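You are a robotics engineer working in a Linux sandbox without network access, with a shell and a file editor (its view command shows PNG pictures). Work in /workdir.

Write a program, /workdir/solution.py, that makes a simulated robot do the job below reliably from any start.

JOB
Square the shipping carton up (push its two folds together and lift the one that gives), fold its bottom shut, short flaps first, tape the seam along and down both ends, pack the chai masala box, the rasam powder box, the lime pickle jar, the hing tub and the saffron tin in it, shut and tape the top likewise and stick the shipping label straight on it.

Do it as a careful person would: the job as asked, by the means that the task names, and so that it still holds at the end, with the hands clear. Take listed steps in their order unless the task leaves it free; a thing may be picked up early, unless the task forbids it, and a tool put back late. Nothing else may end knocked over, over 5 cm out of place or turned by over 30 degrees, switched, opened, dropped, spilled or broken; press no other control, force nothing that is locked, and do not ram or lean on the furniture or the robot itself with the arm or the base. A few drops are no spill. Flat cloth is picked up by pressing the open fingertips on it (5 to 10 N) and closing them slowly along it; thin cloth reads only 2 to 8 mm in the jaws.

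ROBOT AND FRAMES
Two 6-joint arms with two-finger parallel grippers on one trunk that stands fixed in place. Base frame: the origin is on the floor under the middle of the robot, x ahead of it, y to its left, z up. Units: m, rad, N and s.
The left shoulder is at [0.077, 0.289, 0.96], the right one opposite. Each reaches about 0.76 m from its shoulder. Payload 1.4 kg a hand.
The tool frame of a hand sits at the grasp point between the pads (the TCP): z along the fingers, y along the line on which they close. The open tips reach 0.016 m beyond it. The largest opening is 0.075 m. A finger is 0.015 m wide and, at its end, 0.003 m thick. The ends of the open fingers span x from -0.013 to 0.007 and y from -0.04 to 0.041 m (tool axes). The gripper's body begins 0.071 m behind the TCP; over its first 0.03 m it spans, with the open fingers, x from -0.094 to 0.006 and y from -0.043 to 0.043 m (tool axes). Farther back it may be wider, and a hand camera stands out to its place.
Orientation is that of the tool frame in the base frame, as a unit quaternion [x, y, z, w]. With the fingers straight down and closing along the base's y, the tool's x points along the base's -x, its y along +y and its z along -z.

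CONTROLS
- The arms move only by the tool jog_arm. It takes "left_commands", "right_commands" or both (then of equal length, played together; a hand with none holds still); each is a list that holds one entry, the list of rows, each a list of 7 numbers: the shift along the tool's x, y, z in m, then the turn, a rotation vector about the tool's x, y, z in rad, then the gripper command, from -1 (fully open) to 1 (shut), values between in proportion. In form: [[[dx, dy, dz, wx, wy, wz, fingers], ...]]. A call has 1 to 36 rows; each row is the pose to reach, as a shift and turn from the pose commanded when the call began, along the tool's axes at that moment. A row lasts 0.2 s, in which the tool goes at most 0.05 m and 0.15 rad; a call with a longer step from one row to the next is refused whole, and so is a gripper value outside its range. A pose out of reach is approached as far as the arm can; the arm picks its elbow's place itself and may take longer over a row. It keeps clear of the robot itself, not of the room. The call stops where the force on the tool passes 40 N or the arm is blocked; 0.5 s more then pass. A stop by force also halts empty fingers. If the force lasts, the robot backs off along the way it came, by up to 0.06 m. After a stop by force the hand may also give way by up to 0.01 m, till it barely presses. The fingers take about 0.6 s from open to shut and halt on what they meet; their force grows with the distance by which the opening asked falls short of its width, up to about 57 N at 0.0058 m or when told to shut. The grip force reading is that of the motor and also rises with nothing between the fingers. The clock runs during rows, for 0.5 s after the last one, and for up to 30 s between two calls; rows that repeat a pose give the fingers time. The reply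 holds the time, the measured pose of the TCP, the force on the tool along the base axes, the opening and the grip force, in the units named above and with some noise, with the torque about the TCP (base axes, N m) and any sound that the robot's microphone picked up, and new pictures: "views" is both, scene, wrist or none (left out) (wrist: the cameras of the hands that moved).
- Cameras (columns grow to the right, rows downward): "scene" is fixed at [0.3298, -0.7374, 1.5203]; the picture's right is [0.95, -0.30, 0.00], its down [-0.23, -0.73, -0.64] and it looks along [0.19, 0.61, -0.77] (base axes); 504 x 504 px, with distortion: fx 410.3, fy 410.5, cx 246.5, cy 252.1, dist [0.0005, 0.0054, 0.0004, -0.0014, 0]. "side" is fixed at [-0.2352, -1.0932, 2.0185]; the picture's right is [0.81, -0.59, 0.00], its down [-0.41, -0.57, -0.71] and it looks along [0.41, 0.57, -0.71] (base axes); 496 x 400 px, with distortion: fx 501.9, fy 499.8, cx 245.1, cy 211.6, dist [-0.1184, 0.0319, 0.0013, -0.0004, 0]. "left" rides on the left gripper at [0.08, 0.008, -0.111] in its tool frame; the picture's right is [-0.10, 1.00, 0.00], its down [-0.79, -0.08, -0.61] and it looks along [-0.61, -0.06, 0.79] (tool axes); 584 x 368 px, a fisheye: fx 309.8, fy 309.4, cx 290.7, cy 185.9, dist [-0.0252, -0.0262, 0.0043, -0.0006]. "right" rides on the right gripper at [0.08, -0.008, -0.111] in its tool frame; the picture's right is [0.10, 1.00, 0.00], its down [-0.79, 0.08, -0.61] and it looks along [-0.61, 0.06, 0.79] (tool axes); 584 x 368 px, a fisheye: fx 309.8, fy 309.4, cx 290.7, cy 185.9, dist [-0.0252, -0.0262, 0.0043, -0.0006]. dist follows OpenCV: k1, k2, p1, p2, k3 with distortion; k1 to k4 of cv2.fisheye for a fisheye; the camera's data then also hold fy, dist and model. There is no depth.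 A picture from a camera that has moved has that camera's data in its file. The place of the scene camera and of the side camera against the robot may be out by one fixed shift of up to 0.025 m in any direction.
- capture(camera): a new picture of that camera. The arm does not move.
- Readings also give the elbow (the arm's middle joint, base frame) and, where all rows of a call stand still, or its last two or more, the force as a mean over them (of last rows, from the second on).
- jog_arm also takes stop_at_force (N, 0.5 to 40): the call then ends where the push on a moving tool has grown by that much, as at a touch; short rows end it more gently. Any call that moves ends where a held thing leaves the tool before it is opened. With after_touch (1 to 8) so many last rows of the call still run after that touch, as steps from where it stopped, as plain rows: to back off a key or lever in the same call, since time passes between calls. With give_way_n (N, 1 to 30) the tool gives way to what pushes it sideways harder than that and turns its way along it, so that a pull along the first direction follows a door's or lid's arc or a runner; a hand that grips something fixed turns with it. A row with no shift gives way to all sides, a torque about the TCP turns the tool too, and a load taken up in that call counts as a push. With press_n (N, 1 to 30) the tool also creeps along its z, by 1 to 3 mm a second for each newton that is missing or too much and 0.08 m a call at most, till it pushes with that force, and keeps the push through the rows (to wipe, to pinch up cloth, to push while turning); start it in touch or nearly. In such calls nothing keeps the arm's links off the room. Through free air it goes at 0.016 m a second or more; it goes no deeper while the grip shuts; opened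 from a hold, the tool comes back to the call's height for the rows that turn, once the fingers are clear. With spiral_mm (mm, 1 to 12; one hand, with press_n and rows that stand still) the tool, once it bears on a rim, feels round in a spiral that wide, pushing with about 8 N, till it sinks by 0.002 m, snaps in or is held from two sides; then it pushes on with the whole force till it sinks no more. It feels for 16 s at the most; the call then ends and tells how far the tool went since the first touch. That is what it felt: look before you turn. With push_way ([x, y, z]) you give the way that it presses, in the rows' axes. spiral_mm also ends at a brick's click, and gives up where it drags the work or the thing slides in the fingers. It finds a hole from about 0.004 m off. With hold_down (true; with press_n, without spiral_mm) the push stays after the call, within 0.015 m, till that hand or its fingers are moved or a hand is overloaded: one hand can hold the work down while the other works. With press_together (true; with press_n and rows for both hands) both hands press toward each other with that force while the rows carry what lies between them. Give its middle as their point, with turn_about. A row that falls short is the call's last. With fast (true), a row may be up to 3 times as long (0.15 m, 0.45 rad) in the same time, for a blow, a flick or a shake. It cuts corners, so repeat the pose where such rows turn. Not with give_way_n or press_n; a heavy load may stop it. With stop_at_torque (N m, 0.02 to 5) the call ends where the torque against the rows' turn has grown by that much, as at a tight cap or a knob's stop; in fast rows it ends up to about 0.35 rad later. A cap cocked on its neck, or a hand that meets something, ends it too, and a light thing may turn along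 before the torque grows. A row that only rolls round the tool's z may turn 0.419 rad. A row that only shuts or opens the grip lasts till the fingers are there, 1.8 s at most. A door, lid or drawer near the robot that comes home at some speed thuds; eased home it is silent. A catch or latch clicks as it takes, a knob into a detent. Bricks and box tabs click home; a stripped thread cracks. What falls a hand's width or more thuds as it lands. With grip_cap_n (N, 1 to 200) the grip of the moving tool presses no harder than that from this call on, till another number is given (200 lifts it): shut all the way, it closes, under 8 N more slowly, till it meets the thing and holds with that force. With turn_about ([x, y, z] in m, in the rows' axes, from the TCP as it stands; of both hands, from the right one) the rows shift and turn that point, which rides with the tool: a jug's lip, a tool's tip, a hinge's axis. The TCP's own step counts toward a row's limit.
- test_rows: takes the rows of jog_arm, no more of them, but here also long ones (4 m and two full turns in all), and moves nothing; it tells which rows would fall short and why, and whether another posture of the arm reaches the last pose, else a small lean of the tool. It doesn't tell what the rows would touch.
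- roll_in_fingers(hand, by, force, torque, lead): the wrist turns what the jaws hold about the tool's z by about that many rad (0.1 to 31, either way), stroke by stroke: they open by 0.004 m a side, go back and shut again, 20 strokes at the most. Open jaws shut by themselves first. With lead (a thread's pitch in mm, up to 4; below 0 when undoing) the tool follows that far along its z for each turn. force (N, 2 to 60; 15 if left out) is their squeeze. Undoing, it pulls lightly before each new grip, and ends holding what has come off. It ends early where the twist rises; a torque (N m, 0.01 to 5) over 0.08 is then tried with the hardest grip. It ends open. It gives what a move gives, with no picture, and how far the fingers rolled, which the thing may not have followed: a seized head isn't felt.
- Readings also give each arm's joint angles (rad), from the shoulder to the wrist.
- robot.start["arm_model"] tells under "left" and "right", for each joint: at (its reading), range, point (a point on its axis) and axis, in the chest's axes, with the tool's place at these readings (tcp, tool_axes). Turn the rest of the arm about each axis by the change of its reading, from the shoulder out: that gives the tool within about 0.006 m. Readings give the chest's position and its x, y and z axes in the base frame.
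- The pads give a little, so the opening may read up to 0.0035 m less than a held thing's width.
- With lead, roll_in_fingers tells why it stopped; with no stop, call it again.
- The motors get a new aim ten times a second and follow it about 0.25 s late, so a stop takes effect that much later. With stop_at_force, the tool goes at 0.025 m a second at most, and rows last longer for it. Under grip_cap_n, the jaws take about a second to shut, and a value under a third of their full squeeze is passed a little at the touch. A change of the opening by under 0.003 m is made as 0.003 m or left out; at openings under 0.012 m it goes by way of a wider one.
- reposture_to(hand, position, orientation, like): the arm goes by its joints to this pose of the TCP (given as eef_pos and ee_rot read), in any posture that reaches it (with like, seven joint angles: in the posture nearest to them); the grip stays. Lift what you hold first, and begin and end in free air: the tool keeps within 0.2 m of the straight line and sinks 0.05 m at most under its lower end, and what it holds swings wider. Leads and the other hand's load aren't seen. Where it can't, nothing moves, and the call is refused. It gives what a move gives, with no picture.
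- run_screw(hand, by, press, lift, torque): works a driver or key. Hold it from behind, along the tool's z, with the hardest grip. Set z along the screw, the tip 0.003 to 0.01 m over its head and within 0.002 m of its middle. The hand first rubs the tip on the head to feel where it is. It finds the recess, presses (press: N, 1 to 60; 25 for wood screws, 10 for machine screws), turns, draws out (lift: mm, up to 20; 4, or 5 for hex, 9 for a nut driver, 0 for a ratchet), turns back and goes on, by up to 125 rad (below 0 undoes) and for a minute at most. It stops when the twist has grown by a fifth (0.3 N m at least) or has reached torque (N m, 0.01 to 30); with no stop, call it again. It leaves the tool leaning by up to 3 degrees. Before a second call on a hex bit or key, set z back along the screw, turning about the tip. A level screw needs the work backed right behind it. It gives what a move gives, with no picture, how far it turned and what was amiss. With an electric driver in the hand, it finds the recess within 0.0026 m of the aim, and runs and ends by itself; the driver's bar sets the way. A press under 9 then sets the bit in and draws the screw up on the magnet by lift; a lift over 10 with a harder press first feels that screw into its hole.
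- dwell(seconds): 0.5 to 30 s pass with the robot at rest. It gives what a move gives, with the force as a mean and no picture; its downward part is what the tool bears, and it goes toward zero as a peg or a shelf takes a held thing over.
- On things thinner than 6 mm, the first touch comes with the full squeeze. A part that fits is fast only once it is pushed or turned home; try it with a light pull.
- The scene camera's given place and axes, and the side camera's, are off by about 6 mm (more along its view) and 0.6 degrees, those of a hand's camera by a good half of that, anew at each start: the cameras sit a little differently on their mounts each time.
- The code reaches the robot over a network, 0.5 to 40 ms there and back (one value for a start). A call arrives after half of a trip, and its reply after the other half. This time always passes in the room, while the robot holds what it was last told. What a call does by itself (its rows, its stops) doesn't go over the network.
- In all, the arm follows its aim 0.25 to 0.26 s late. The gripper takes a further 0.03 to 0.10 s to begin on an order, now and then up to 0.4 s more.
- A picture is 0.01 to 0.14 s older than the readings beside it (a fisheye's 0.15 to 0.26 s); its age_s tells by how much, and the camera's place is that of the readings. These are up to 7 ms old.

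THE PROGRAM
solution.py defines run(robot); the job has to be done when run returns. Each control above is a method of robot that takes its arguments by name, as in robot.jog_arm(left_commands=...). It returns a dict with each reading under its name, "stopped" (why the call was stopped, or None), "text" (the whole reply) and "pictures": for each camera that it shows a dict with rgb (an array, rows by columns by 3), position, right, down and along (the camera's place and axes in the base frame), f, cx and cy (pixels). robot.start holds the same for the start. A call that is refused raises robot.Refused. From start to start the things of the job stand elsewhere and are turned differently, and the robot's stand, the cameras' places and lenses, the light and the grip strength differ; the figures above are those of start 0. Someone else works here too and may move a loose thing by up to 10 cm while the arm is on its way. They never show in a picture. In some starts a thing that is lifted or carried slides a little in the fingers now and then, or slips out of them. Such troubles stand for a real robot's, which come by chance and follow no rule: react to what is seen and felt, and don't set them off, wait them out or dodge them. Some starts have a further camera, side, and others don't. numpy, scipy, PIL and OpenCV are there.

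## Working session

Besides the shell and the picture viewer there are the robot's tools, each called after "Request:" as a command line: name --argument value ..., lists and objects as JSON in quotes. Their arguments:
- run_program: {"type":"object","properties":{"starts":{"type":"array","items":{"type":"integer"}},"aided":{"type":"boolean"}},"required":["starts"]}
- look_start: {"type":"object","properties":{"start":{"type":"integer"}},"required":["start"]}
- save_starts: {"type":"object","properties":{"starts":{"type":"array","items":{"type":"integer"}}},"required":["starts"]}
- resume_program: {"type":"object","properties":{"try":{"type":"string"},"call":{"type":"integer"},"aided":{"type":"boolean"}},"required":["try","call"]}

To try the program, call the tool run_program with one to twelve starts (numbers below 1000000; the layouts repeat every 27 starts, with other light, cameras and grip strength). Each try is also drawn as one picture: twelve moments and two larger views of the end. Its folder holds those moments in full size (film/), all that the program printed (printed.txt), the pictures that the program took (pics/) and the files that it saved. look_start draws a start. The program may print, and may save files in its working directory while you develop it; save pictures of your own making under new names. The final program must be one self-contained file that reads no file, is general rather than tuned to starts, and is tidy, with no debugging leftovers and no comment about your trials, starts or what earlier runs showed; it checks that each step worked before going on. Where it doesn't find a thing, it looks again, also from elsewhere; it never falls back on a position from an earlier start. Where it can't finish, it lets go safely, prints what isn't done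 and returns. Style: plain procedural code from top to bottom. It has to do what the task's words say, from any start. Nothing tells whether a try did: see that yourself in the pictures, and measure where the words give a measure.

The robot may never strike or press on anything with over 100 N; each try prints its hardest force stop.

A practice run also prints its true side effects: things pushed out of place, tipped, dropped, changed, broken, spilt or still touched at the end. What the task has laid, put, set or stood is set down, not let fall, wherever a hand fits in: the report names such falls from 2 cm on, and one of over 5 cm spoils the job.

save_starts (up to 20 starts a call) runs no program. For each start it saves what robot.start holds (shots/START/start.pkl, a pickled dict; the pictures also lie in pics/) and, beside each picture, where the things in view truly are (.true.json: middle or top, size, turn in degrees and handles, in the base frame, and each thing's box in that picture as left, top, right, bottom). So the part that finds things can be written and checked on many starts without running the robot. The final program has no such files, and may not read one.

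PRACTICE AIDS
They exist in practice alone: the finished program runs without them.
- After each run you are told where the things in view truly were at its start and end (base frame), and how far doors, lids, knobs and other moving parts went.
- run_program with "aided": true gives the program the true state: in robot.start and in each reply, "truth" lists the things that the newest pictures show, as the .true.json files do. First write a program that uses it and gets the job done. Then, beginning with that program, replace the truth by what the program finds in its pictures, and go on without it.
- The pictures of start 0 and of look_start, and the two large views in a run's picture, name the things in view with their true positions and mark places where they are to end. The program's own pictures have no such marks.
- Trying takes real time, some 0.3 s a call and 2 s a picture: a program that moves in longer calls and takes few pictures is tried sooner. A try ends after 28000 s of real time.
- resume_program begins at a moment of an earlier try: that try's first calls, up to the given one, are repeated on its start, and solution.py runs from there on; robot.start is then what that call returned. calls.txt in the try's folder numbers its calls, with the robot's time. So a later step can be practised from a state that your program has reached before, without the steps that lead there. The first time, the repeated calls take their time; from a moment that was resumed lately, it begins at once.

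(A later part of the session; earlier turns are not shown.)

```bash
cd /workdir; sed -n 1130,1700p solution.py
```

```text
    return V(x[0], x[1], TABLE + 0.029 + high), rot(Z, x[2]) @ rot(Y, pitch) @ rot(X, roll)


def gun_shape(x):
    p, A = gun_frame(x)
    return {'tape red / table': [p + ROLL @ A.T], RED: [p + HUB @ A.T, p + HANDLE @ A.T]}


def fit_gun(cams, guesses, margin):
    """Place of the tape gun near one of some guesses, or None if it is not there."""
    fits = [match(cams, gun_shape, x, (0.006, 0.006, 0.06, 0.008, 0.08, 0.15)[:len(x)], margin) for x in guesses]
    x, pure, full = max(fits, key=lambda e: support(cams, gun_shape(e[0])) + support(cams, {RED: gun_shape(e[0])[RED]}))
    if len(x) > 3 and x[3] < 0.015 and gun_frame(x)[1][2, 2] > 0.94:
        return fit_gun(cams, [x[:3]], margin)
    return x if (pure > 0.8 and full > 0.4 if len(x) == 3 else pure > 0.85 and full > 0.7) else None


def find_gun(cams):
    """Place of the tape gun however it lies or stands, or None; first its handle, hub and roll are sought in a
    grid of votes in space."""
    cell, size = 0.01, (72, 120, 40)
    P = V(0.18, -0.9, TABLE - 0.01) + cell * np.indices(size).reshape(3, -1).T
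    red, roll = np.zeros((2, len(P)), np.float32)
    for cam in cams:
        px = project(cam, P)
        shown = in_view(cam, px, 2) & ((P - cam['p']) @ cam['R'][:, 2] > 0.05)
        for grid, kind in ((red, 'red / table'), (roll, 'tape red / table')):
            vote = shown * sample(votes(cam, kind), px)
            grid += np.minimum(vote, 2 * vote)
    solid = [G.blocks['table']] + ([block(G.box.c - Z * 0.12, G.box.psi, (WIDE, LONG, 0.2))] if G.box.flaps else [])
    red, roll = np.where(gaps(P, 0, solid) < 0, -3, np.clip((red, roll), -3, 3))
    middle, ring = V(-0.09, -0.019, 0), drum(0, 0, 1, 0, 0)[::8]
    stamp = [(red, X * x) for x in (-0.055, -0.03, 0, 0.03, 0.055)]
    stamp += [(grid, V(0.039, 0.008, z) + d * r - middle) for d in ring
              for grid, r, z in ((red, 0.024, 0.025), (roll, 0.047, -0.008))]
    at, rated, guesses = np.argsort(-red)[:np.clip((red > 1.3).sum(), 1, 6000)], [], []
    attitudes = itertools.product(range(-180, 180, 10), range(-60, 61, 12), range(-120, 121, 30))
    for turn, pitch, side in np.radians(list(attitudes)):
        A = gun_frame((0, 0, turn, 0, pitch, side))[1]
        score = sum(grid.take(at + int(np.round(A @ d / cell) @ (size[1] * size[2], size[2], 1)), mode='clip')
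                    for grid, d in stamp)
        p = P[at[score.argmax()]] - A @ middle
        rated.append((score.max(), A, V(p[0], p[1], turn, p[2] - TABLE - 0.029, pitch, side)))
    for score, A, x in sorted(rated, key=lambda e: -e[0])[:600]:
        new = all(np.trace(A.T @ gun_frame(y)[1]) < 2.4 for y in guesses)
        if new and score > 1.35 * len(stamp) and len(guesses) < 5:
            guesses.append(x)
    return fit_gun(cams, guesses, 0.03) if guesses else None


def find_label(cams, area=(0.35, 0.85, -0.15, 0.4)):
    """Middle and heading (from its free end into the feeder) of the label, or None."""
    stamp = [('white /', x, y, 0.075) for x in (-0.048, -0.024, 0, 0.024, 0.048) for y in (-0.03, 0.03)]
    stamp += [('/ white', x, y, 0.075) for x in (-0.048, -0.024, 0, 0.024, 0.048) for y in (-0.05, 0.05)]
    stamp += [('dark / white', 0.072, y, 0.075) for y in (-0.03, 0, 0.03)]
    stamp += [('/ white', -0.07, y, 0.075) for y in (-0.03, 0, 0.03)]

    def shape(x):
        return {'white / table': [placed(x, cuboid(-0.057, 0.057, -0.038, 0.038, 0.075, 0.075))]}
    avoid = [(*placed(G.at['leaflet'], V(x, y, 0))[:2], 0.09) for x in (0.05, 0.15)
             for y in np.linspace(-0.18, 0.18, 7)]
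    x, pure, full = match(cams, shape, sweep(cams, stamp, range(-90, 90, 6), area, avoid), (0.005, 0.005, 0.08), 0.02)
    return x if pure > 0.55 and full > 0.4 else None


def find_leaflet(cams):
    """Middle of the leaflet's front edge on the table, and the way it leans back."""
    stamp = [('paper / table', 0.02, y, 0.027) for y in np.linspace(-0.19, 0.19, 7)]
    stamp += [('table / paper', -0.015, y, 0) for y in np.linspace(-0.19, 0.19, 7)]
    stamp += [('table / paper', 0.02, y, 0.027) for y in (-0.23, 0.23)]
    return sweep(cams, stamp, range(-24, 25, 2), (0.6, 0.95, -0.5, 0.1))


def edge_votes(cams, axis, places, inward, along):
    """How well the table top ends at each of some places along an axis (0 or 1), if it lies to one
    side (1 or -1) of them."""
    u, v = np.meshgrid(places, np.arange(*along, 0.01), indexing='ij')
    P = np.stack([*((u, v), (v, u))[axis], np.full(u.shape, TABLE)], -1)
    step = 0
    for cam, d in itertools.product(cams, (0.004, 0.008, 0.016)):
        inner, outer = (project(cam, P + (X, Y)[axis] * d * side) for side in (inward, -inward))
        seen = in_view(cam, inner, 2) & in_view(cam, outer, 2) & ((P - cam['p']) @ cam['R'][:, 2] > 0)
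        step = step + ((sample(votes(cam, 'table /'), inner) - sample(votes(cam, 'table /'), outer)) * seen).sum(1)
    return step


def find_table(cams, width=1.198):
    """The table's front, left and right edges."""
    fronts, lefts = np.arange(0.22, 0.4, 0.002), np.arange(0.3, 0.52, 0.002)
    left = lefts[np.argmax(edge_votes(cams, 1, lefts, -1, (0.36, 0.8))
                           + edge_votes(cams, 1, lefts - width, 1, (0.36, 0.8)))]
    return fronts[edge_votes(cams, 0, fronts, 1, (-0.72, 0.32)).argmax()], left, left - width


# ---- The carton as it lies or stands ----

# Half the height of the carton's walls.
RIM = 0.051
SIDES = ('left', 'right', 'far', 'near')
CARDBOARD = 'card tape / table paper'
# Poses from which the hands watch the carton.
LOOKOUT = {'left': (V(0.28, 0.13, 1.04), lean(-72, 38, -70)), 'right': (V(0.22, -0.34, 1.02), lean(0, 45, -35))}


def sides(c, psi, skew=0.0):
    """For each side of a carton whose rim has its middle at c: the middle of its hinge, its outward
    direction and its length."""
    square, leaning = rot(Z, psi), rot(Z, psi + skew)
    return {'left': (c + square @ Y * LONG / 2 - Z * CARD, leaning @ Y, WIDE),
            'right': (c - square @ Y * LONG / 2 - Z * CARD, -leaning @ Y, WIDE),
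            'far': (c + leaning @ X * WIDE / 2, square @ X, LONG),
            'near': (c - leaning @ X * WIDE / 2, -square @ X, LONG)}


def panels(c, psi, skew, flaps, legs):
    """Walls and upper flaps as (middle of one edge, its direction, way to the opposite edge, length); legs: the
    lower flaps are straight."""
    out = {}
    for name, (hinge, n, length) in sides(c, psi, skew).items():
        a, along = deg(flaps[name]), np.cross(Z, n)
        out['wall ' + name] = (hinge, along, -Z * (2 * (hinge[2] - c[2] + RIM) + (FLAP if legs else 0.002)), length)
        out['flap ' + name] = (hinge, along, (Z * math.cos(a) - n * math.sin(a)) * FLAP, length - 0.006)
    return out


def sheets(parts):
    """The panels, with their thickness, cut into lumps that are small enough to stay convex in a fisheye's picture."""
    out = []
    for mid, along, way, length in parts.values():
        A = np.array([along * length, way, unit(np.cross(along, way)) * CARD])
        out += [mid + cuboid(a, a + 0.5, 0, 1, -0.5, 0.5) @ A for a in (-0.5, 0)]
    return out


def set_box(**news):
    """Notes what is known of the standing carton (c, psi, skew, legs, angles of the upper flaps), also as obstacles."""
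    box = G.box
    for key, value in news.items():
        (box.flaps if key in SIDES else vars(box))[key] = value
    box.c = V(*box.c[:2], TABLE + (2 * RIM + FLAP if box.legs else 2 * RIM + 0.002))
    G.blocks.pop('carton', None)
    for name, (mid, along, way, length) in panels(box.c, box.psi, box.skew, box.flaps, box.legs).items():
        G.blocks[name] = (mid + way / 2, frame(way, x=along), V(length, CARD, np.linalg.norm(way)) / 2)
    return box.c, box.psi


def stands_open():
    """Whether the carton stands on its shut bottom."""
    return bool(G.box.flaps) and not G.box.legs


def look(*hands):
    """New pictures from the fixed cameras, and from these hands once they are at their lookouts."""
    away = {h: LOOKOUT[h] for h in hands if np.abs(reach(h, *LOOKOUT[h]) - G.q[h]).max() > 0.02 or G.grip[h] > -1}
    if away:
        travel(away, grip=-1.0, hold=2)
    G.cams = [snap(name) for name in (*hands, *G.watchers)]
    return G.cams


def fit_box(cams, legs, free, guess=None, loose=1.0):
    """Fits the standing carton's place, and its skew and flaps if named in free. Returns the news, the fit's
    purity and its score."""
    box = G.box
    rim = TABLE + (2 * RIM + FLAP if legs else 2 * RIM + 0.002)

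    def news(x):
        return {'skew': box.skew, **box.flaps, 'c': V(x[0], x[1], rim), 'psi': x[2], 'legs': legs,
                **dict(zip(free, x[3:]))}

    def shape(x):
        n = news(x)
        return {CARDBOARD: sheets(panels(n['c'], n['psi'], n['skew'], n, legs))}
    x = [*(guess or (*box.c[:2], box.psi)), *(box.skew if k == 'skew' else box.flaps[k] for k in free)]
    steps = [0.012 * loose, 0.012 * loose, 0.08 * loose, *(0.08 if k == 'skew' else 12 for k in free)]
    x, pure, _ = match(cams, shape, x, steps, 0.04 * loose)
    return news(x), pure, covered(cams, shape(x))


def covered(cams, parts):
    """The share of the cardboard in and just round an outline that lies inside it."""
    inside = near = 0.0
    for w in windows(cams, parts, 0.03):
        for crop, mask in outlines(w, parts):
            reach = int(0.025 * w[2] * w[0]['f'][0] / np.linalg.norm(parts[CARDBOARD][0][0] - w[0]['p'])) | 1
            card = np.maximum(crop, 0) / w[2] ** 2
            inside += card[mask > 0].sum()
            near += card[cv2.dilate(mask, np.ones((2 * reach + 1,) * 2)) > 0].sum()
    return inside / (near + 1)


def see_box(*hands, free=(), close=()):
    """Measures the standing carton, also with hands that stay close to it; returns the middle of
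    its rim and its turn."""
    cams = look(*hands) + [snap(h) for h in close]
    best = fit_box(cams, G.box.legs, free)
    if min(best[1:]) < 0.94:
        tries = [fit_box(cams, G.box.legs, free, (*(G.box.c[:2] + d), G.box.psi), 3.0)
                 for d in ((0, 0), (0.06, 0), (-0.06, 0), (0, 0.06), (0, -0.06))]
        best = max([best] + tries, key=lambda e: e[1] + e[2])
    G.box.sure = min(best[1:])
    set_box(**best[0])
    return G.box.c, G.box.psi


def tape_seen(way):
    """What the last look showed at some distances along the seam from its middle and on down the end walls: tape (1),
    bare card (-1) or neither."""
    A, u = rot(Z, G.box.psi), np.clip(way, -0.122, 0.122)
    across = V(-0.045, -0.012, 0.012, 0.045)[:, None]
    P = G.box.c + np.stack(np.broadcast_arrays(across, u, 0.002 - np.abs(way - u)), -1) @ A.T
    out = np.where((way == u)[:, None], Z, np.sign(u)[:, None] * (A @ Y))
    tape, bare = np.zeros((2, len(way)), bool)
    for cam in G.cams:
        brown(cam)
        px, to = project(cam, P), cam['p'] - P[1]
        rb, rg = sample(cam['rb'], px), sample(cam['rg'], px)
        card = is_card(rb, rg) & in_view(cam, px, 2) & (sample(unhidden(cam), px) > 0.9)
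        shown = card[0] & card[3] & ((to * out).sum(1) > 0.2 * np.linalg.norm(to, axis=1))
        more = rb[1:3].max(0) - np.maximum(rb[0], rb[3])
        tape, bare = tape | (shown & (more > 0.13)), bare | (shown & card[1] & card[2])
    return np.where(tape, 1, -1 * bare)


def lying_frame(x):
    """Middle and axes of the opened carton as it lies on a long wall, bottom flaps toward the
    robot; x = (x, y, turn, skew)."""
    return V(x[0], x[1], TABLE + WIDE / 2 * math.cos(x[3]) + CARD / 2), rot(Z, x[2]) @ rot(Y, -math.pi / 2)


def lying_shape(x):
    mid, A = lying_frame(x)
    return {CARDBOARD: [mid + lump @ A.T for lump in sheets(panels(Z * RIM, 0, x[3], dict.fromkeys(SIDES, 0), True))]}


def see_lying(guess):
    """Place (x, y, turn, skew) of the lying carton and how well that fits."""
    cams = look(*HANDS)
    fits = [match(cams, lying_shape, (*guess[:3], deg(skew)), (0.015, 0.015, 0.08, 0.15), 0.07)
            for skew in (-18, -45, -75)]
    x, pure, cover = max(((x, pure, covered(cams, lying_shape(x))) for x, pure, _ in fits), key=lambda e: e[1] + e[2])
    return x, min(pure, cover)


def see_flat(guess):
    """Place (x, y, turn) of the flat carton, looked for near a guess and then everywhere."""
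    cams = look(*HANDS)

    def shape(x):
        return {CARDBOARD: [placed(x, cuboid(a * 0.135, (a + 1) * 0.135, b * 0.1025, (b + 1) * 0.1025, 0.002, 0.012))
                            for a in (-1, 0) for b in (-2, -1, 0, 1)]}
    x, pure, _ = match(cams, shape, guess, (0.015, 0.015, 0.08), 0.07)
    if min(pure, covered(cams, shape(x))) < 0.94:
        anew = find_flat(cams)
        if anew is None:
            raise Trouble('the flat carton is not to be seen')
        anew[2] += math.pi * round((guess[2] - anew[2]) / math.pi)
        x, pure, _ = match(cams, shape, anew, (0.01, 0.01, 0.05), 0.05)
    G.blocks['carton'] = block((*x[:2], TABLE + 0.007), x[2], (0.272, 0.41, 0.014))
    return x


# ---- Surveying the table ----

# Poses (place, heading, tilt, roll) from which the hands look over the table, and shifts of them for further looks.
OVERVIEW = {
    'left': [(0.43, 0.1, 0.97, -60, 10, -100), (0.27, 0.11, 0.97, -50, 20, -50), (0.48, 0.25, 0.95, -50, 10, 10)],
    'right': [(0.48, -0.53, 1.0, -50, 40, -100), (0.22, -0.64, 0.97, -20, 20, -10), (0.46, -0.27, 1.04, -40, 30, 10)]}
ELSEWHERE = (V(0, 0, 0), V(0.04, -0.03, 0.01), V(0.02, 0.04, -0.02))


def note(name, x):
    """Records where a thing stands on the table, also as an obstacle."""
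    G.at[name] = x
    if name in GOODS:
        a, b, high, is_round, _ = G.goods[name]
        G.blocks[name] = block(placed(x, Z * high / 2), x[2], (a - 0.004 * is_round, b - 0.004 * is_round, high))
    elif name == 'gun':
        p, A = gun_frame(x)
        G.blocks['gun'] = (p + A @ HEAD[0], A, HEAD[2])
        G.blocks['handle'] = (p + A @ V(-0.085, -0.019, 0), A, V(0.07, 0.011, 0.017))
    elif name == 'label':
        G.blocks['feeder'] = block(placed(x, V(0.026, 0, 0.0375)), x[2], (0.12, 0.118, 0.075))
        G.blocks['label'] = block(placed(x, Z * 0.073), x[2], (0.114, 0.076, 0.004))
    elif name == 'leaflet':
        A = rot(Z, x[2]) @ rot(Y, -math.atan2(0.265, 0.193))
        G.blocks['leaflet'] = (placed(x, V(0, 0, 0)) + A @ V(0.164, 0, -0.03), A, V(0.164, 0.22, 0.035))


def overview(hands, attempt):
    """Pictures of the table from some hands and from the fixed cameras."""
    cams = []
    for i in range(3):
        travel({h: (V(*OVERVIEW[h][i][:3]) + ELSEWHERE[attempt], lean(*OVERVIEW[h][i][3:])) for h in hands},
               grip=-1.0, hold=2)
        cams += [snap(h) for h in hands]
    return cams + [snap(name) for name in G.watchers]


def spot_thing(cams, name):
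    return find_gun(cams) if name == 'gun' else find_label(cams) if name == 'label' else find_good(cams, name)


def find(name, first=0):
    """Looks the table over for a thing, and again from elsewhere; the goods are also sought in the open carton."""
    for attempt in range(first - (name == 'gun' and not first), len(ELSEWHERE)):
        x = spot_thing(look('right') + [snap('left')] if attempt < 0
                       else overview(['right' if name == 'gun' else 'left'], attempt), name)
        if x is None and name in GOODS and stands_open():
            travel({'left': (G.box.c + V(-0.01, -0.03, 0.15), lean(-15, 30, 150))}, hold=2)
            x = find_good([snap('left')], name)
        if x is not None:
            note(name, x)
            return x
    raise Trouble(f'the {name} is not to be seen')


def recheck(names):
    """Looks anew for those of some goods that the last look showed to be gone from their places."""
    for name in names:
        if support(G.cams, good_shape(name)(G.at[name])) < -20:
            find(name)


def furnish(front, left, right):
    """Records the table by its edges, and the wall beside it."""
    G.table = (front, left, right)
    G.blocks['wall'] = block((0.5, left + 0.11, 1), 0, (2, 0.1, 2))
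    G.blocks['table'] = block(((front + 1) / 2, (left + right) / 2, TABLE - 0.04), 0, (1 - front, left - right, 0.08))


def survey():
    """Finds the table's edges and everything on it."""
    G.blocks.update(wall=block((0.5, 0.46, 1), 0, (2, 0.1, 2)), stand=block((0, 0, 0.68), 0, (0.32, 0.9, 0.41)),
                    mast=block((-0.02, 0, 1.2), 0, (0.1, 0.1, 0.7)))
    cams = overview(HANDS, 0)
    furnish(*find_table(cams))
    note('leaflet', find_leaflet(cams))
    for name in ('gun', *GOODS, 'label'):
        x = spot_thing(cams, name)
        note(name, find(name, 1) if x is None else x)


# ---- Handling the goods and the tape gun ----

# The gun's roller, and balls that cover the gun.
ROLLER = V(0.1415, -0.0505, 0)
GUN_BALLS = np.array([(x, -0.019, 0, 0.017) for x in (-0.14, -0.11, -0.08, -0.05, -0.02)]
                     + [(0.039 + 0.028 * math.cos(a), 0.008 + 0.028 * math.sin(a), z, 0.026)
                        for a in np.arange(6) * math.pi / 3 for z in (-0.006, 0.006)]
                     + [(0.1415, -0.0505, z, 0.012) for z in (-0.018, 0, 0.018)]
                     + [(0.105, -0.03, z, 0.018) for z in (-0.012, 0.012)])
# Tilts at which one of the goods that has fallen over is taken, to be tipped upright by a quarter turn.
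RIGHTING = (-38, -32, -26, -44)


def grip_for(width):
    return max(-1.0, 1 - width / 0.0375)


def grip_point(name, tilt):
    """Where one of the goods is held, from its foot: ahead of the hand, aside and up.

    It is held by its very top where the hand's camera has to clear the carton's flaps, or the hand's body the table."""
    def up(tilt):
        return np.clip(0.026 + 0.074 * math.sin(deg(tilt)) - 0.09 * math.cos(deg(tilt)), high - 0.012, high + 0.002)
    _, _, high, is_round, _ = GOODS[name]
    if fallen(name):
        return V(up(tilt + 90) - high / 2 if tilt in RIGHTING else 0, 0, G.goods[name][2] / 2 + 0.005)
    if tilt <= 30 and not is_round:
        return Z * (high - 0.003)
    return V(np.interp(tilt, (54, 70), (0, -0.006)), 0, up(tilt))


def good_pose(name, x, turn, tilt, back=0.0):
    """The left hand's pose for holding one of the goods, or backed off from there."""
    R = lean(turn, tilt)
    return V(*x[:2], TABLE) + rot(Z, deg(turn)) @ grip_point(name, tilt) + unit(Z - R[:, 2] / 2) * back, R


def grasps(name, x, tilts, narrow=False):
    """Ways to take one of the goods at x, the easiest first: (merit, heading, tilt, width)."""
    a, b, _, is_round, _ = G.goods[name]
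    ways = [(math.degrees(x[2]) + 90 * k, (b, a)[k % 2]) for k in range(0, 4, 2 if narrow or a > 0.06 else 1)]
    rated = []
    for turn, width in [(turn, a) for turn in range(-150, 91, 15)] if is_round else ways:
        askew = abs((turn - heading('left', x) + 180) % 360 - 180)
        for i, tilt in enumerate(tilts):
            poses = [good_pose(name, x, turn, tilt, back) for back in (0, 0.028, 0.055)]
            ease = merit('left', poses, ('table',), (name,), min(0.075, width + 0.022))
            rated.append((ease - 0.008 * (width > b) - 1e-4 * i - 2e-5 * askew, turn, tilt, width))
    return sorted((e for e in rated if e[0] > 0), reverse=True)


def good_balls(name, x, turn, tilt):
    """Balls, in the tool's frame, that cover one of the goods once it is taken at x."""
    a, b, high, _, _ = G.goods[name]
    (p, R), r = good_pose(name, x, turn, tilt), min(b, high) / 2
    return np.array([(*((placed(x, V(along, 0, z)) - p) @ R), b / 2) for along in ((b - a) / 2, (a - b) / 2)
                     for z in (r, high - r)])


def packed(name):
    """Whether one of the goods is in the open carton."""
    if not stands_open():
        return False
    v, u, _ = np.abs((placed(G.at[name], 0 * Z) - G.box.c) @ rot(Z, G.box.psi))
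    return v < WIDE / 2 and u < LONG / 2


def pick(name, choose):
    """Takes one of the goods by the grasp that choose(place) gives.

    Returns that grasp; None where it gives none, or where the thing turns out to stand or lie otherwise."""
    confirmed, attitude = False, G.goods[name]
    for _ in range(6):
        x = G.at[name]
        grasp = choose(x)
        if grasp is None or G.goods[name] != attitude:
            return None
        _, turn, tilt, width = grasp
        travel({'left': good_pose(name, x, turn, tilt, 0.055)}, grip=grip_for(width + 0.024))
        settle('left')
        seen = fit_good([snap(n) for n in ('left', *G.watchers)], name, x, [x[2]])
        if seen is not None and np.linalg.norm((seen - x) * (1, 1, 0.05)) < 0.018:
            ahead, twist = rot(Z, deg(turn)) @ X, 0.0 if attitude[3] else (seen[2] - x[2]) * 0.6
            x, turn = V(*(seen - 0.4 * ahead * ((seen - x) @ ahead))[:2], x[2] + twist), turn + math.degrees(twist)
            note(name, x)
        elif not confirmed:
            confirmed = np.linalg.norm((find(name) - x)[:2]) < 0.008
            continue
        confirmed = False
        go({'left': [good_pose(name, x, turn, tilt, back) for back in (0.045, 0)]}, step=0.012)
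        settle('left')
        if lag('left')[2] < 0.008:
            fingers('left', 1.0, grip_cap_n=25)
            go({'left': [(aim('left')[0] + Z * 0.02, aim('left')[1])]}, step=0.012)
            if abs(G.r['left_width'] - width + 0.001) < 0.005:
                del G.blocks[name]
                G.held['left'], G.load['left'] = good_balls(name, x, turn, tilt), (0.1, np.zeros(3))
                G.carried = (name, x[2] - deg(turn), tilt, width)
                return G.carried
            go({'left': [good_pose(name, x, turn, tilt)]}, step=0.012)
        fingers('left', grip_for(width + 0.024), grip_cap_n=200)
        go({'left': [good_pose(name, x, turn, tilt, 0.06)]}, step=0.02)
        find(name)
    raise Trouble(f'the {name} could not be picked up')


def lower(p, R):
    """Lowers what the left hand holds until it stands; returns how far short of that something stops it."""
    for up in (0.04, 0.012, -0.003):
        if up < 0 and lag('left')[2] < 0.008:
            settle('left')
        go({'left': [(p + Z * up, R)] * (1 + (up < 0))}, step=0.012 if up > 0 else 0.006)
        if lag('left')[2] > (0.02 if up > 0 else 0.013):
            return up + lag('left')[2]
    return 0.0


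def put(way, out):
    """Carries what the left hand holds along a way that ends where it is to stand, lets go and leaves by another.

    Where something stops it short of that, it is lifted and lowered again a little to one side."""
    name, twist, tilt, width = G.carried
    p, R = way[-1]
    back, short = unit(R[:, 0] * (1, 1, 0)), 0.0
    travel({'left': way[0]})
    settle('left')
    go({'left': way[:-1]}, step=0.015)
    for shift in (0 * Z, 0.008 * back, 0.008 * (back + R[:, 1]), 0.008 * (back - R[:, 1]), -0.008 * back, 0 * Z):
        if short:
            G.bias['left'] = np.zeros(6)
            go({'left': [(p + shift + Z * (short + 0.02), R)] * 2}, step=0.015)
        short = lower(p + shift, R)
        if not short:
            break
    if short > 0.02:
        go({'left': way[-2::-1]}, step=0.02)
        raise Trouble(f'the {name} does not go down to its place')
    kept, foot = G.r['left_width'] > width - 0.008, pose('left')[0] - R @ lean(0, tilt).T @ grip_point(name, tilt)
    unload('left')
    G.carried = None
    fingers('left', grip_for(width + 0.012), grip_cap_n=200)
    go({'left': [(p + shift + Z * 0.025, R)] + out}, step=0.02)
    note(name, V(*foot[:2], math.atan2(-R[0, 1], R[1, 1]) + twist))
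    return kept


def bring(name, plan):
    """Takes one of the goods and puts it down by a plan: (choice of grasp, ways for put). Returns
    whether there was a grasp.

    One that slips is taken anew, unless it fell into the carton; one that has fallen over is stood up first."""
    for _ in range(8):
        if packed(name):
            return True
        attitude = G.goods[name]
        choose, ways = now = righting(name) if fallen(name) else plan
        if not pick(name, choose):
            if G.goods[name] == attitude:
                return False
            continue
        try:
            if not put(*ways()):
                find(name)
            elif now is plan:
                return True
        except Slipped:
            G.carried = None
            p, R = aim('left')
            go({'left': [(p + Z * 0.03, R, 0.0)]}, grip_cap_n=200)
            find(name)
    raise Trouble(f'the {name} keeps slipping')


def in_the_way(place, high, margin):
    """Whether a thing at some place would be near the room that the work on the carton needs."""
    thing = block((*place[:2], TABLE + high / 2), 0, (0.05, 0.05, high))
    return gaps(G.needed[:, :3], G.needed[:, 3], [thing]).min(initial=1) < margin


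def free_places(name):
    """Places on the left of the table, clear of the work, where one of the goods could stand; the roomiest first."""
    P = ground(G.table[0] + 0.045, 0.64, 0.1, min(G.table[1] - 0.045, 0.36), TABLE + 0.03, 0.02).reshape(-1, 3)
    gap = gaps(P, 0.03, [b for n, b in G.blocks.items() if n not in ('table', name)])
    order = np.argsort(0.05 * np.linalg.norm(P[:, :2] - (0.45, 0.26), axis=1) - np.minimum(gap, 0.06))
    return [P[i, :2] for i in order if gap[i] > 0.015 and not in_the_way(P[i], GOODS[name][2], 0.016)]


def free_spots(name):
    """Free places for one of the goods, each with the headings that the left hand might have there."""
    return [(place, heading('left', place) + turn) for place in free_places(name)[:25]
            for turn in (0, -30, 30, -60, 60, -90, 90)]


def parking(name, tilts=()):
    """A plan for setting one of the goods aside, where it can later be taken with one of some tilts."""
    def choose(x):
        for grasp in grasps(name, x, (20, 10, 30, 0, 40, 50, 54, 58, 62, 66, 70, 73, 76))[:6]:
            for place, turn in free_spots(name):
                G.aside = (V(*place, x[2] + deg(turn - grasp[1])), turn)
                poses = [good_pose(name, G.aside[0], turn, grasp[2], back) for back in (0, 0.055)]
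                ease = merit('left', poses, (), ('table', name), grasp[3] + 0.02)
                if ease > 0.01 and (not tilts or grasps(name, G.aside[0], tilts, True)):
                    return grasp
        return None
    return choose, lambda: way_down(*G.aside)


def park(name, tilts=()):
    return bring(name, parking(name, tilts))


def righting(name):
    """A plan for tipping upright one of the goods that has fallen over, or for first turning it so
    that this can be done."""
    def choose(x):
        return max(grasps(name, x, RIGHTING, True), default=None)

    def ways():
        _, _, tilt, width = G.carried
        twist = deg(90) * (width > GOODS[name][1])
        G.goods[name], G.carried = GOODS[name], (name, twist, tilt + 90, width)

        def ease(there):
            poses = [good_pose(name, *there, tilt + 90, back) for back in (0, 0.055)]
            return min(0.008, merit('left', poses, ('table',), (name,), width + 0.02))
        return way_down(*max(((V(*place, deg(turn) + twist), turn) for place, turn in free_spots(name)), key=ease))
    return (choose, ways) if choose(G.at[name]) else parking(name, RIGHTING)
```

```bash
cd /workdir; sed -n 1700,1895p solution.py
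```

```text
def way_down(x, turn):
    """The left hand's ways for standing what it holds on the table, and for leaving it."""
    name, _, tilt, _ = G.carried
    p, R = good_pose(name, x, turn, tilt)
    return [(p + Z * 0.04, R), (p, R)], [good_pose(name, x, turn, tilt, 0.06)]


def set_aside():
    """Stands what the left hand still carries on the table."""
    if G.carried:
        place = free_places(G.carried[0])[0]
        put(*way_down(V(*place, 0), heading('left', place)))


def gun_grasp(tilt, flipped, side=0, turn=0):
    """The right hand's pose on the handle in the gun's frame; flipped, its camera is toward the nose.

    Taken from one side or askew, the gun may turn square to the jaws as they shut."""
    R = rot(X, deg(side)) @ rot(Z, deg(turn)) @ rot(Y, -deg(tilt)) @ DOWN @ rot(Z, math.pi * flipped)
    return V(-0.052, -0.019, -0.003 + abs(side) / 15000), R


def squared(grasp):
    """A grasp on the gun once the handle has turned square to the jaws."""
    p, R = grasp
    return p, frame(R[:, 2] * (1, 0, 1), Y * np.sign(R[1, 1]))


WORK_GRASP = gun_grasp(30, True)
PLAIN_GRASPS = [gun_grasp(tilt, flipped) for flipped in (False, True) for tilt in (15, 25, 5, 35, 45)]


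def odd_grasps():
    """Grasps for a gun that lies awkwardly: all that keep the hand clear of its head."""
    hand = hand_balls(0.05)
    ways = itertools.product((-45, -30, -15, 0, 15, 30, 45, 60), (False, True), range(-105, 106, 15),
                             (0, -12, 12, -25, 25))
    return [(p, R) for p, R in (gun_grasp(*way) for way in ways)
            if gaps(p + hand[:, :3] @ R.T, hand[:, 3], [HEAD]).min() > 0.003]


def on_gun(x, grasp, back=0.0):
    """The right hand's pose for a grasp on the gun at x, or backed off from there."""
    (p, R), (at, A) = grasp, gun_frame(x)
    out = unit(np.cross(X, R[:, 1]))
    return at + A @ (p - out * np.sign(out @ R[:, 2]) * back), A @ R


def gun_ease(x, grasp):
    """The merit of a grasp on the gun at x; the fingertips may brush what it rests on."""
    poses = [on_gun(x, grasp, back) for back in (0, 0.07)]
    under = [name for name in G.blocks if name.startswith(('table', 'leaflet', 'flap'))]
    (p, R), hand = poses[0], hand_balls(0.05)
    sunk = -gaps(p + hand[:, :3] @ R.T, hand[:, 3], [G.blocks[name] for name in under]).min()
    return min(merit('right', poses, under, ('gun', 'handle', 'carton'), 0.05), 2 * (0.012 - sunk))


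def carry_gun(grasp):
    """Records how the gun sits in the right hand; its roller becomes the hand's working point."""
    p, R = G.grasp = grasp
    G.load['right'], G.point['right'] = (0.36, R.T @ (V(0.02, -0.005, 0) - p)), R.T @ (ROLLER - p)
    G.held['right'] = np.column_stack([(GUN_BALLS[:, :3] - p) @ R, GUN_BALLS[:, 3]])


def grip_gun(x, grasp):
    """Takes the gun's handle and lifts it; returns whether that worked, else the hand backs off."""
    go({'right': [on_gun(x, grasp, back) for back in (0.05, 0)]}, step=0.015)
    settle('right')
    if lag('right')[2] < 0.008:
        fingers('right', 1.0)
        if 0.0175 < G.r['right_width'] < (0.0255 if abs(grasp[1][1, 1]) > 0.999 else 0.042):
            del G.blocks['gun'], G.blocks['handle']
            carry_gun(grasp)
            p, R = aim('right')
            go({'right': [(p + Z * (0.03 + 0.04 * abs(R[2, 1])), R)] * 2}, step=0.01)
            carry_gun(squared(grasp) if G.r['right_width'] < 0.0255 else grasp)
            return True
        fingers('right', -0.4)
    go({'right': [on_gun(x, grasp, 0.07)]})
    return False


def take_gun(choose):
    """Takes the gun by the grasp that choose(place) gives; returns where it lay, or None where there is no grasp."""
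    for attempt in range(6):
        x = G.at['gun'] if 'gun' in G.at else find('gun', attempt % 2)
        grasp = choose(x)
        if grasp is None:
            return None
        del G.at['gun']
        travel({'right': on_gun(x, grasp, 0.07)}, grip=-0.4)
        settle('right')
        seen = fit_gun([snap(n) for n in ('right', *G.watchers)], [x], 0.03)
        if seen is None:
            continue
        if span(on_gun(x, grasp), on_gun(seen, grasp), 0.025, 0.25) > 1:
            note('gun', seen)
        elif grip_gun(seen, grasp):
            return seen
    raise Trouble('the tape gun could not be picked up')


def lay_gun(x):
    """Lays the gun down at x."""
    def above(up):
        p, R = on_gun(x, G.grasp)
        return p + Z * up, R
    travel({'right': above(0.03)}, pace=0.08)
    settle('right')
    go({'right': [above(0.004)]}, step=0.01)
    unload('right')
    go({'right': [above(0.0)] * 2})
    fingers('right', -0.4)
    go({'right': [on_gun(x, G.grasp, 0.07)]})
    note('gun', x[:3])


def leave(h):
    """Ends a hand's push, opens it unless it carries something, and draws it back a little."""
    p, R = aim(h)
    go({h: [(p, R, G.grip[h] if G.load[h] else min(G.grip[h], -0.4), 0 * Z), (p, R),
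            (p + Z * 0.04 - R[:, 2] * 0.02, R)]}, step=0.012)
    if not G.load[h]:
        unload(h)


def with_gun(work):
    """Does some work with the gun, and anew when the gun slips out of the hand."""
    for _ in range(4):
        try:
            return work()
        except Slipped:
            leave('right')
    raise Trouble('the tape gun keeps slipping')


def move_gun(goal):
    """Lays the gun elsewhere; returns where it was.

    Where no grasp suits both places, it is laid at a third one first, tipped on an edge if need be."""
    def worth(x, grasp):
        jaws = grasp[1][:, 1]
        square, level = np.abs(jaws[1:]).max(), 1 - abs(gun_frame(x)[1][2] @ jaws)
        return min(gun_ease(x, grasp), 0.012) + 0.02 * square + 0.006 * level + 0.002 * (gun_ease(goal, grasp) > 0)

    def choose(x):
        grasp = max(PLAIN_GRASPS, key=lambda g: min(gun_ease(x, g), gun_ease(goal, g)))
        if len(x) > 3 or min(gun_ease(x, grasp), gun_ease(goal, grasp)) < 0:
            grasp = max(odd_grasps(), key=lambda g: worth(x, g))
        if gun_ease(x, grasp) < -0.004:
            raise Trouble('the tape gun lies out of reach')
        return grasp

    def work():
        starts.append(take_gun(choose))
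        places = [goal] + [V(0.45, -0.56, deg(turn), high, 0, deg(roll))
                           for high, roll in ((0, 0), (0.02, 30), (0.024, -30))
                           for turn in (30, -10, 70, -50, 110, -90, 150, -130, 180)]
        place = max(places, key=lambda x: min(gun_ease(x, G.grasp), 0.0 if x is goal else -1e-6))
        lay_gun(place)
        return place is goal and abs(G.grasp[1][1, 1]) > 0.999
    starts = []
    for _ in range(4):
        if with_gun(work):
            return starts[0]
    raise Trouble('the tape gun cannot be brought to its place')


def within_reach(x):
    """A place for the gun at x, or as little nearer and turned as lets the hand lay it flat there."""
    inward = unit(root('right')[:2] - x[:2])
    places = [x[:3] + k * V(*inward * 0.005, deg(turn)) for k in range(7) for turn in (-2.5, 2.5)]
    return max(places, key=lambda place: min(0.015, max(gun_ease(place, grasp) for grasp in PLAIN_GRASPS)))


def fetch_gun():
    """Takes the gun as it is held for taping."""
    for _ in range(3):
        if take_gun(lambda x: WORK_GRASP if len(x) == 3 and gun_ease(x, WORK_GRASP) > 0 else None) is not None:
            return
        move_gun(G.rack)
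    raise Trouble('the tape gun lies out of reach')


# ---- Squaring the carton up ----

# How far the fingertips reach past an edge on which the hand's body rests.
REST = 0.084


def edge_pose(h, x, half, off, inward, along, gap=0.0, up=0.0, squeeze=0.0):
    """Shut fingertips on the table with their flat side against the left or right edge of the flat carton at x."""
    A, s = rot(Z, x[2]), SIDE[h]
    up += math.sin(deg(along)) * (0.005 if along > 0 else -0.011)
```

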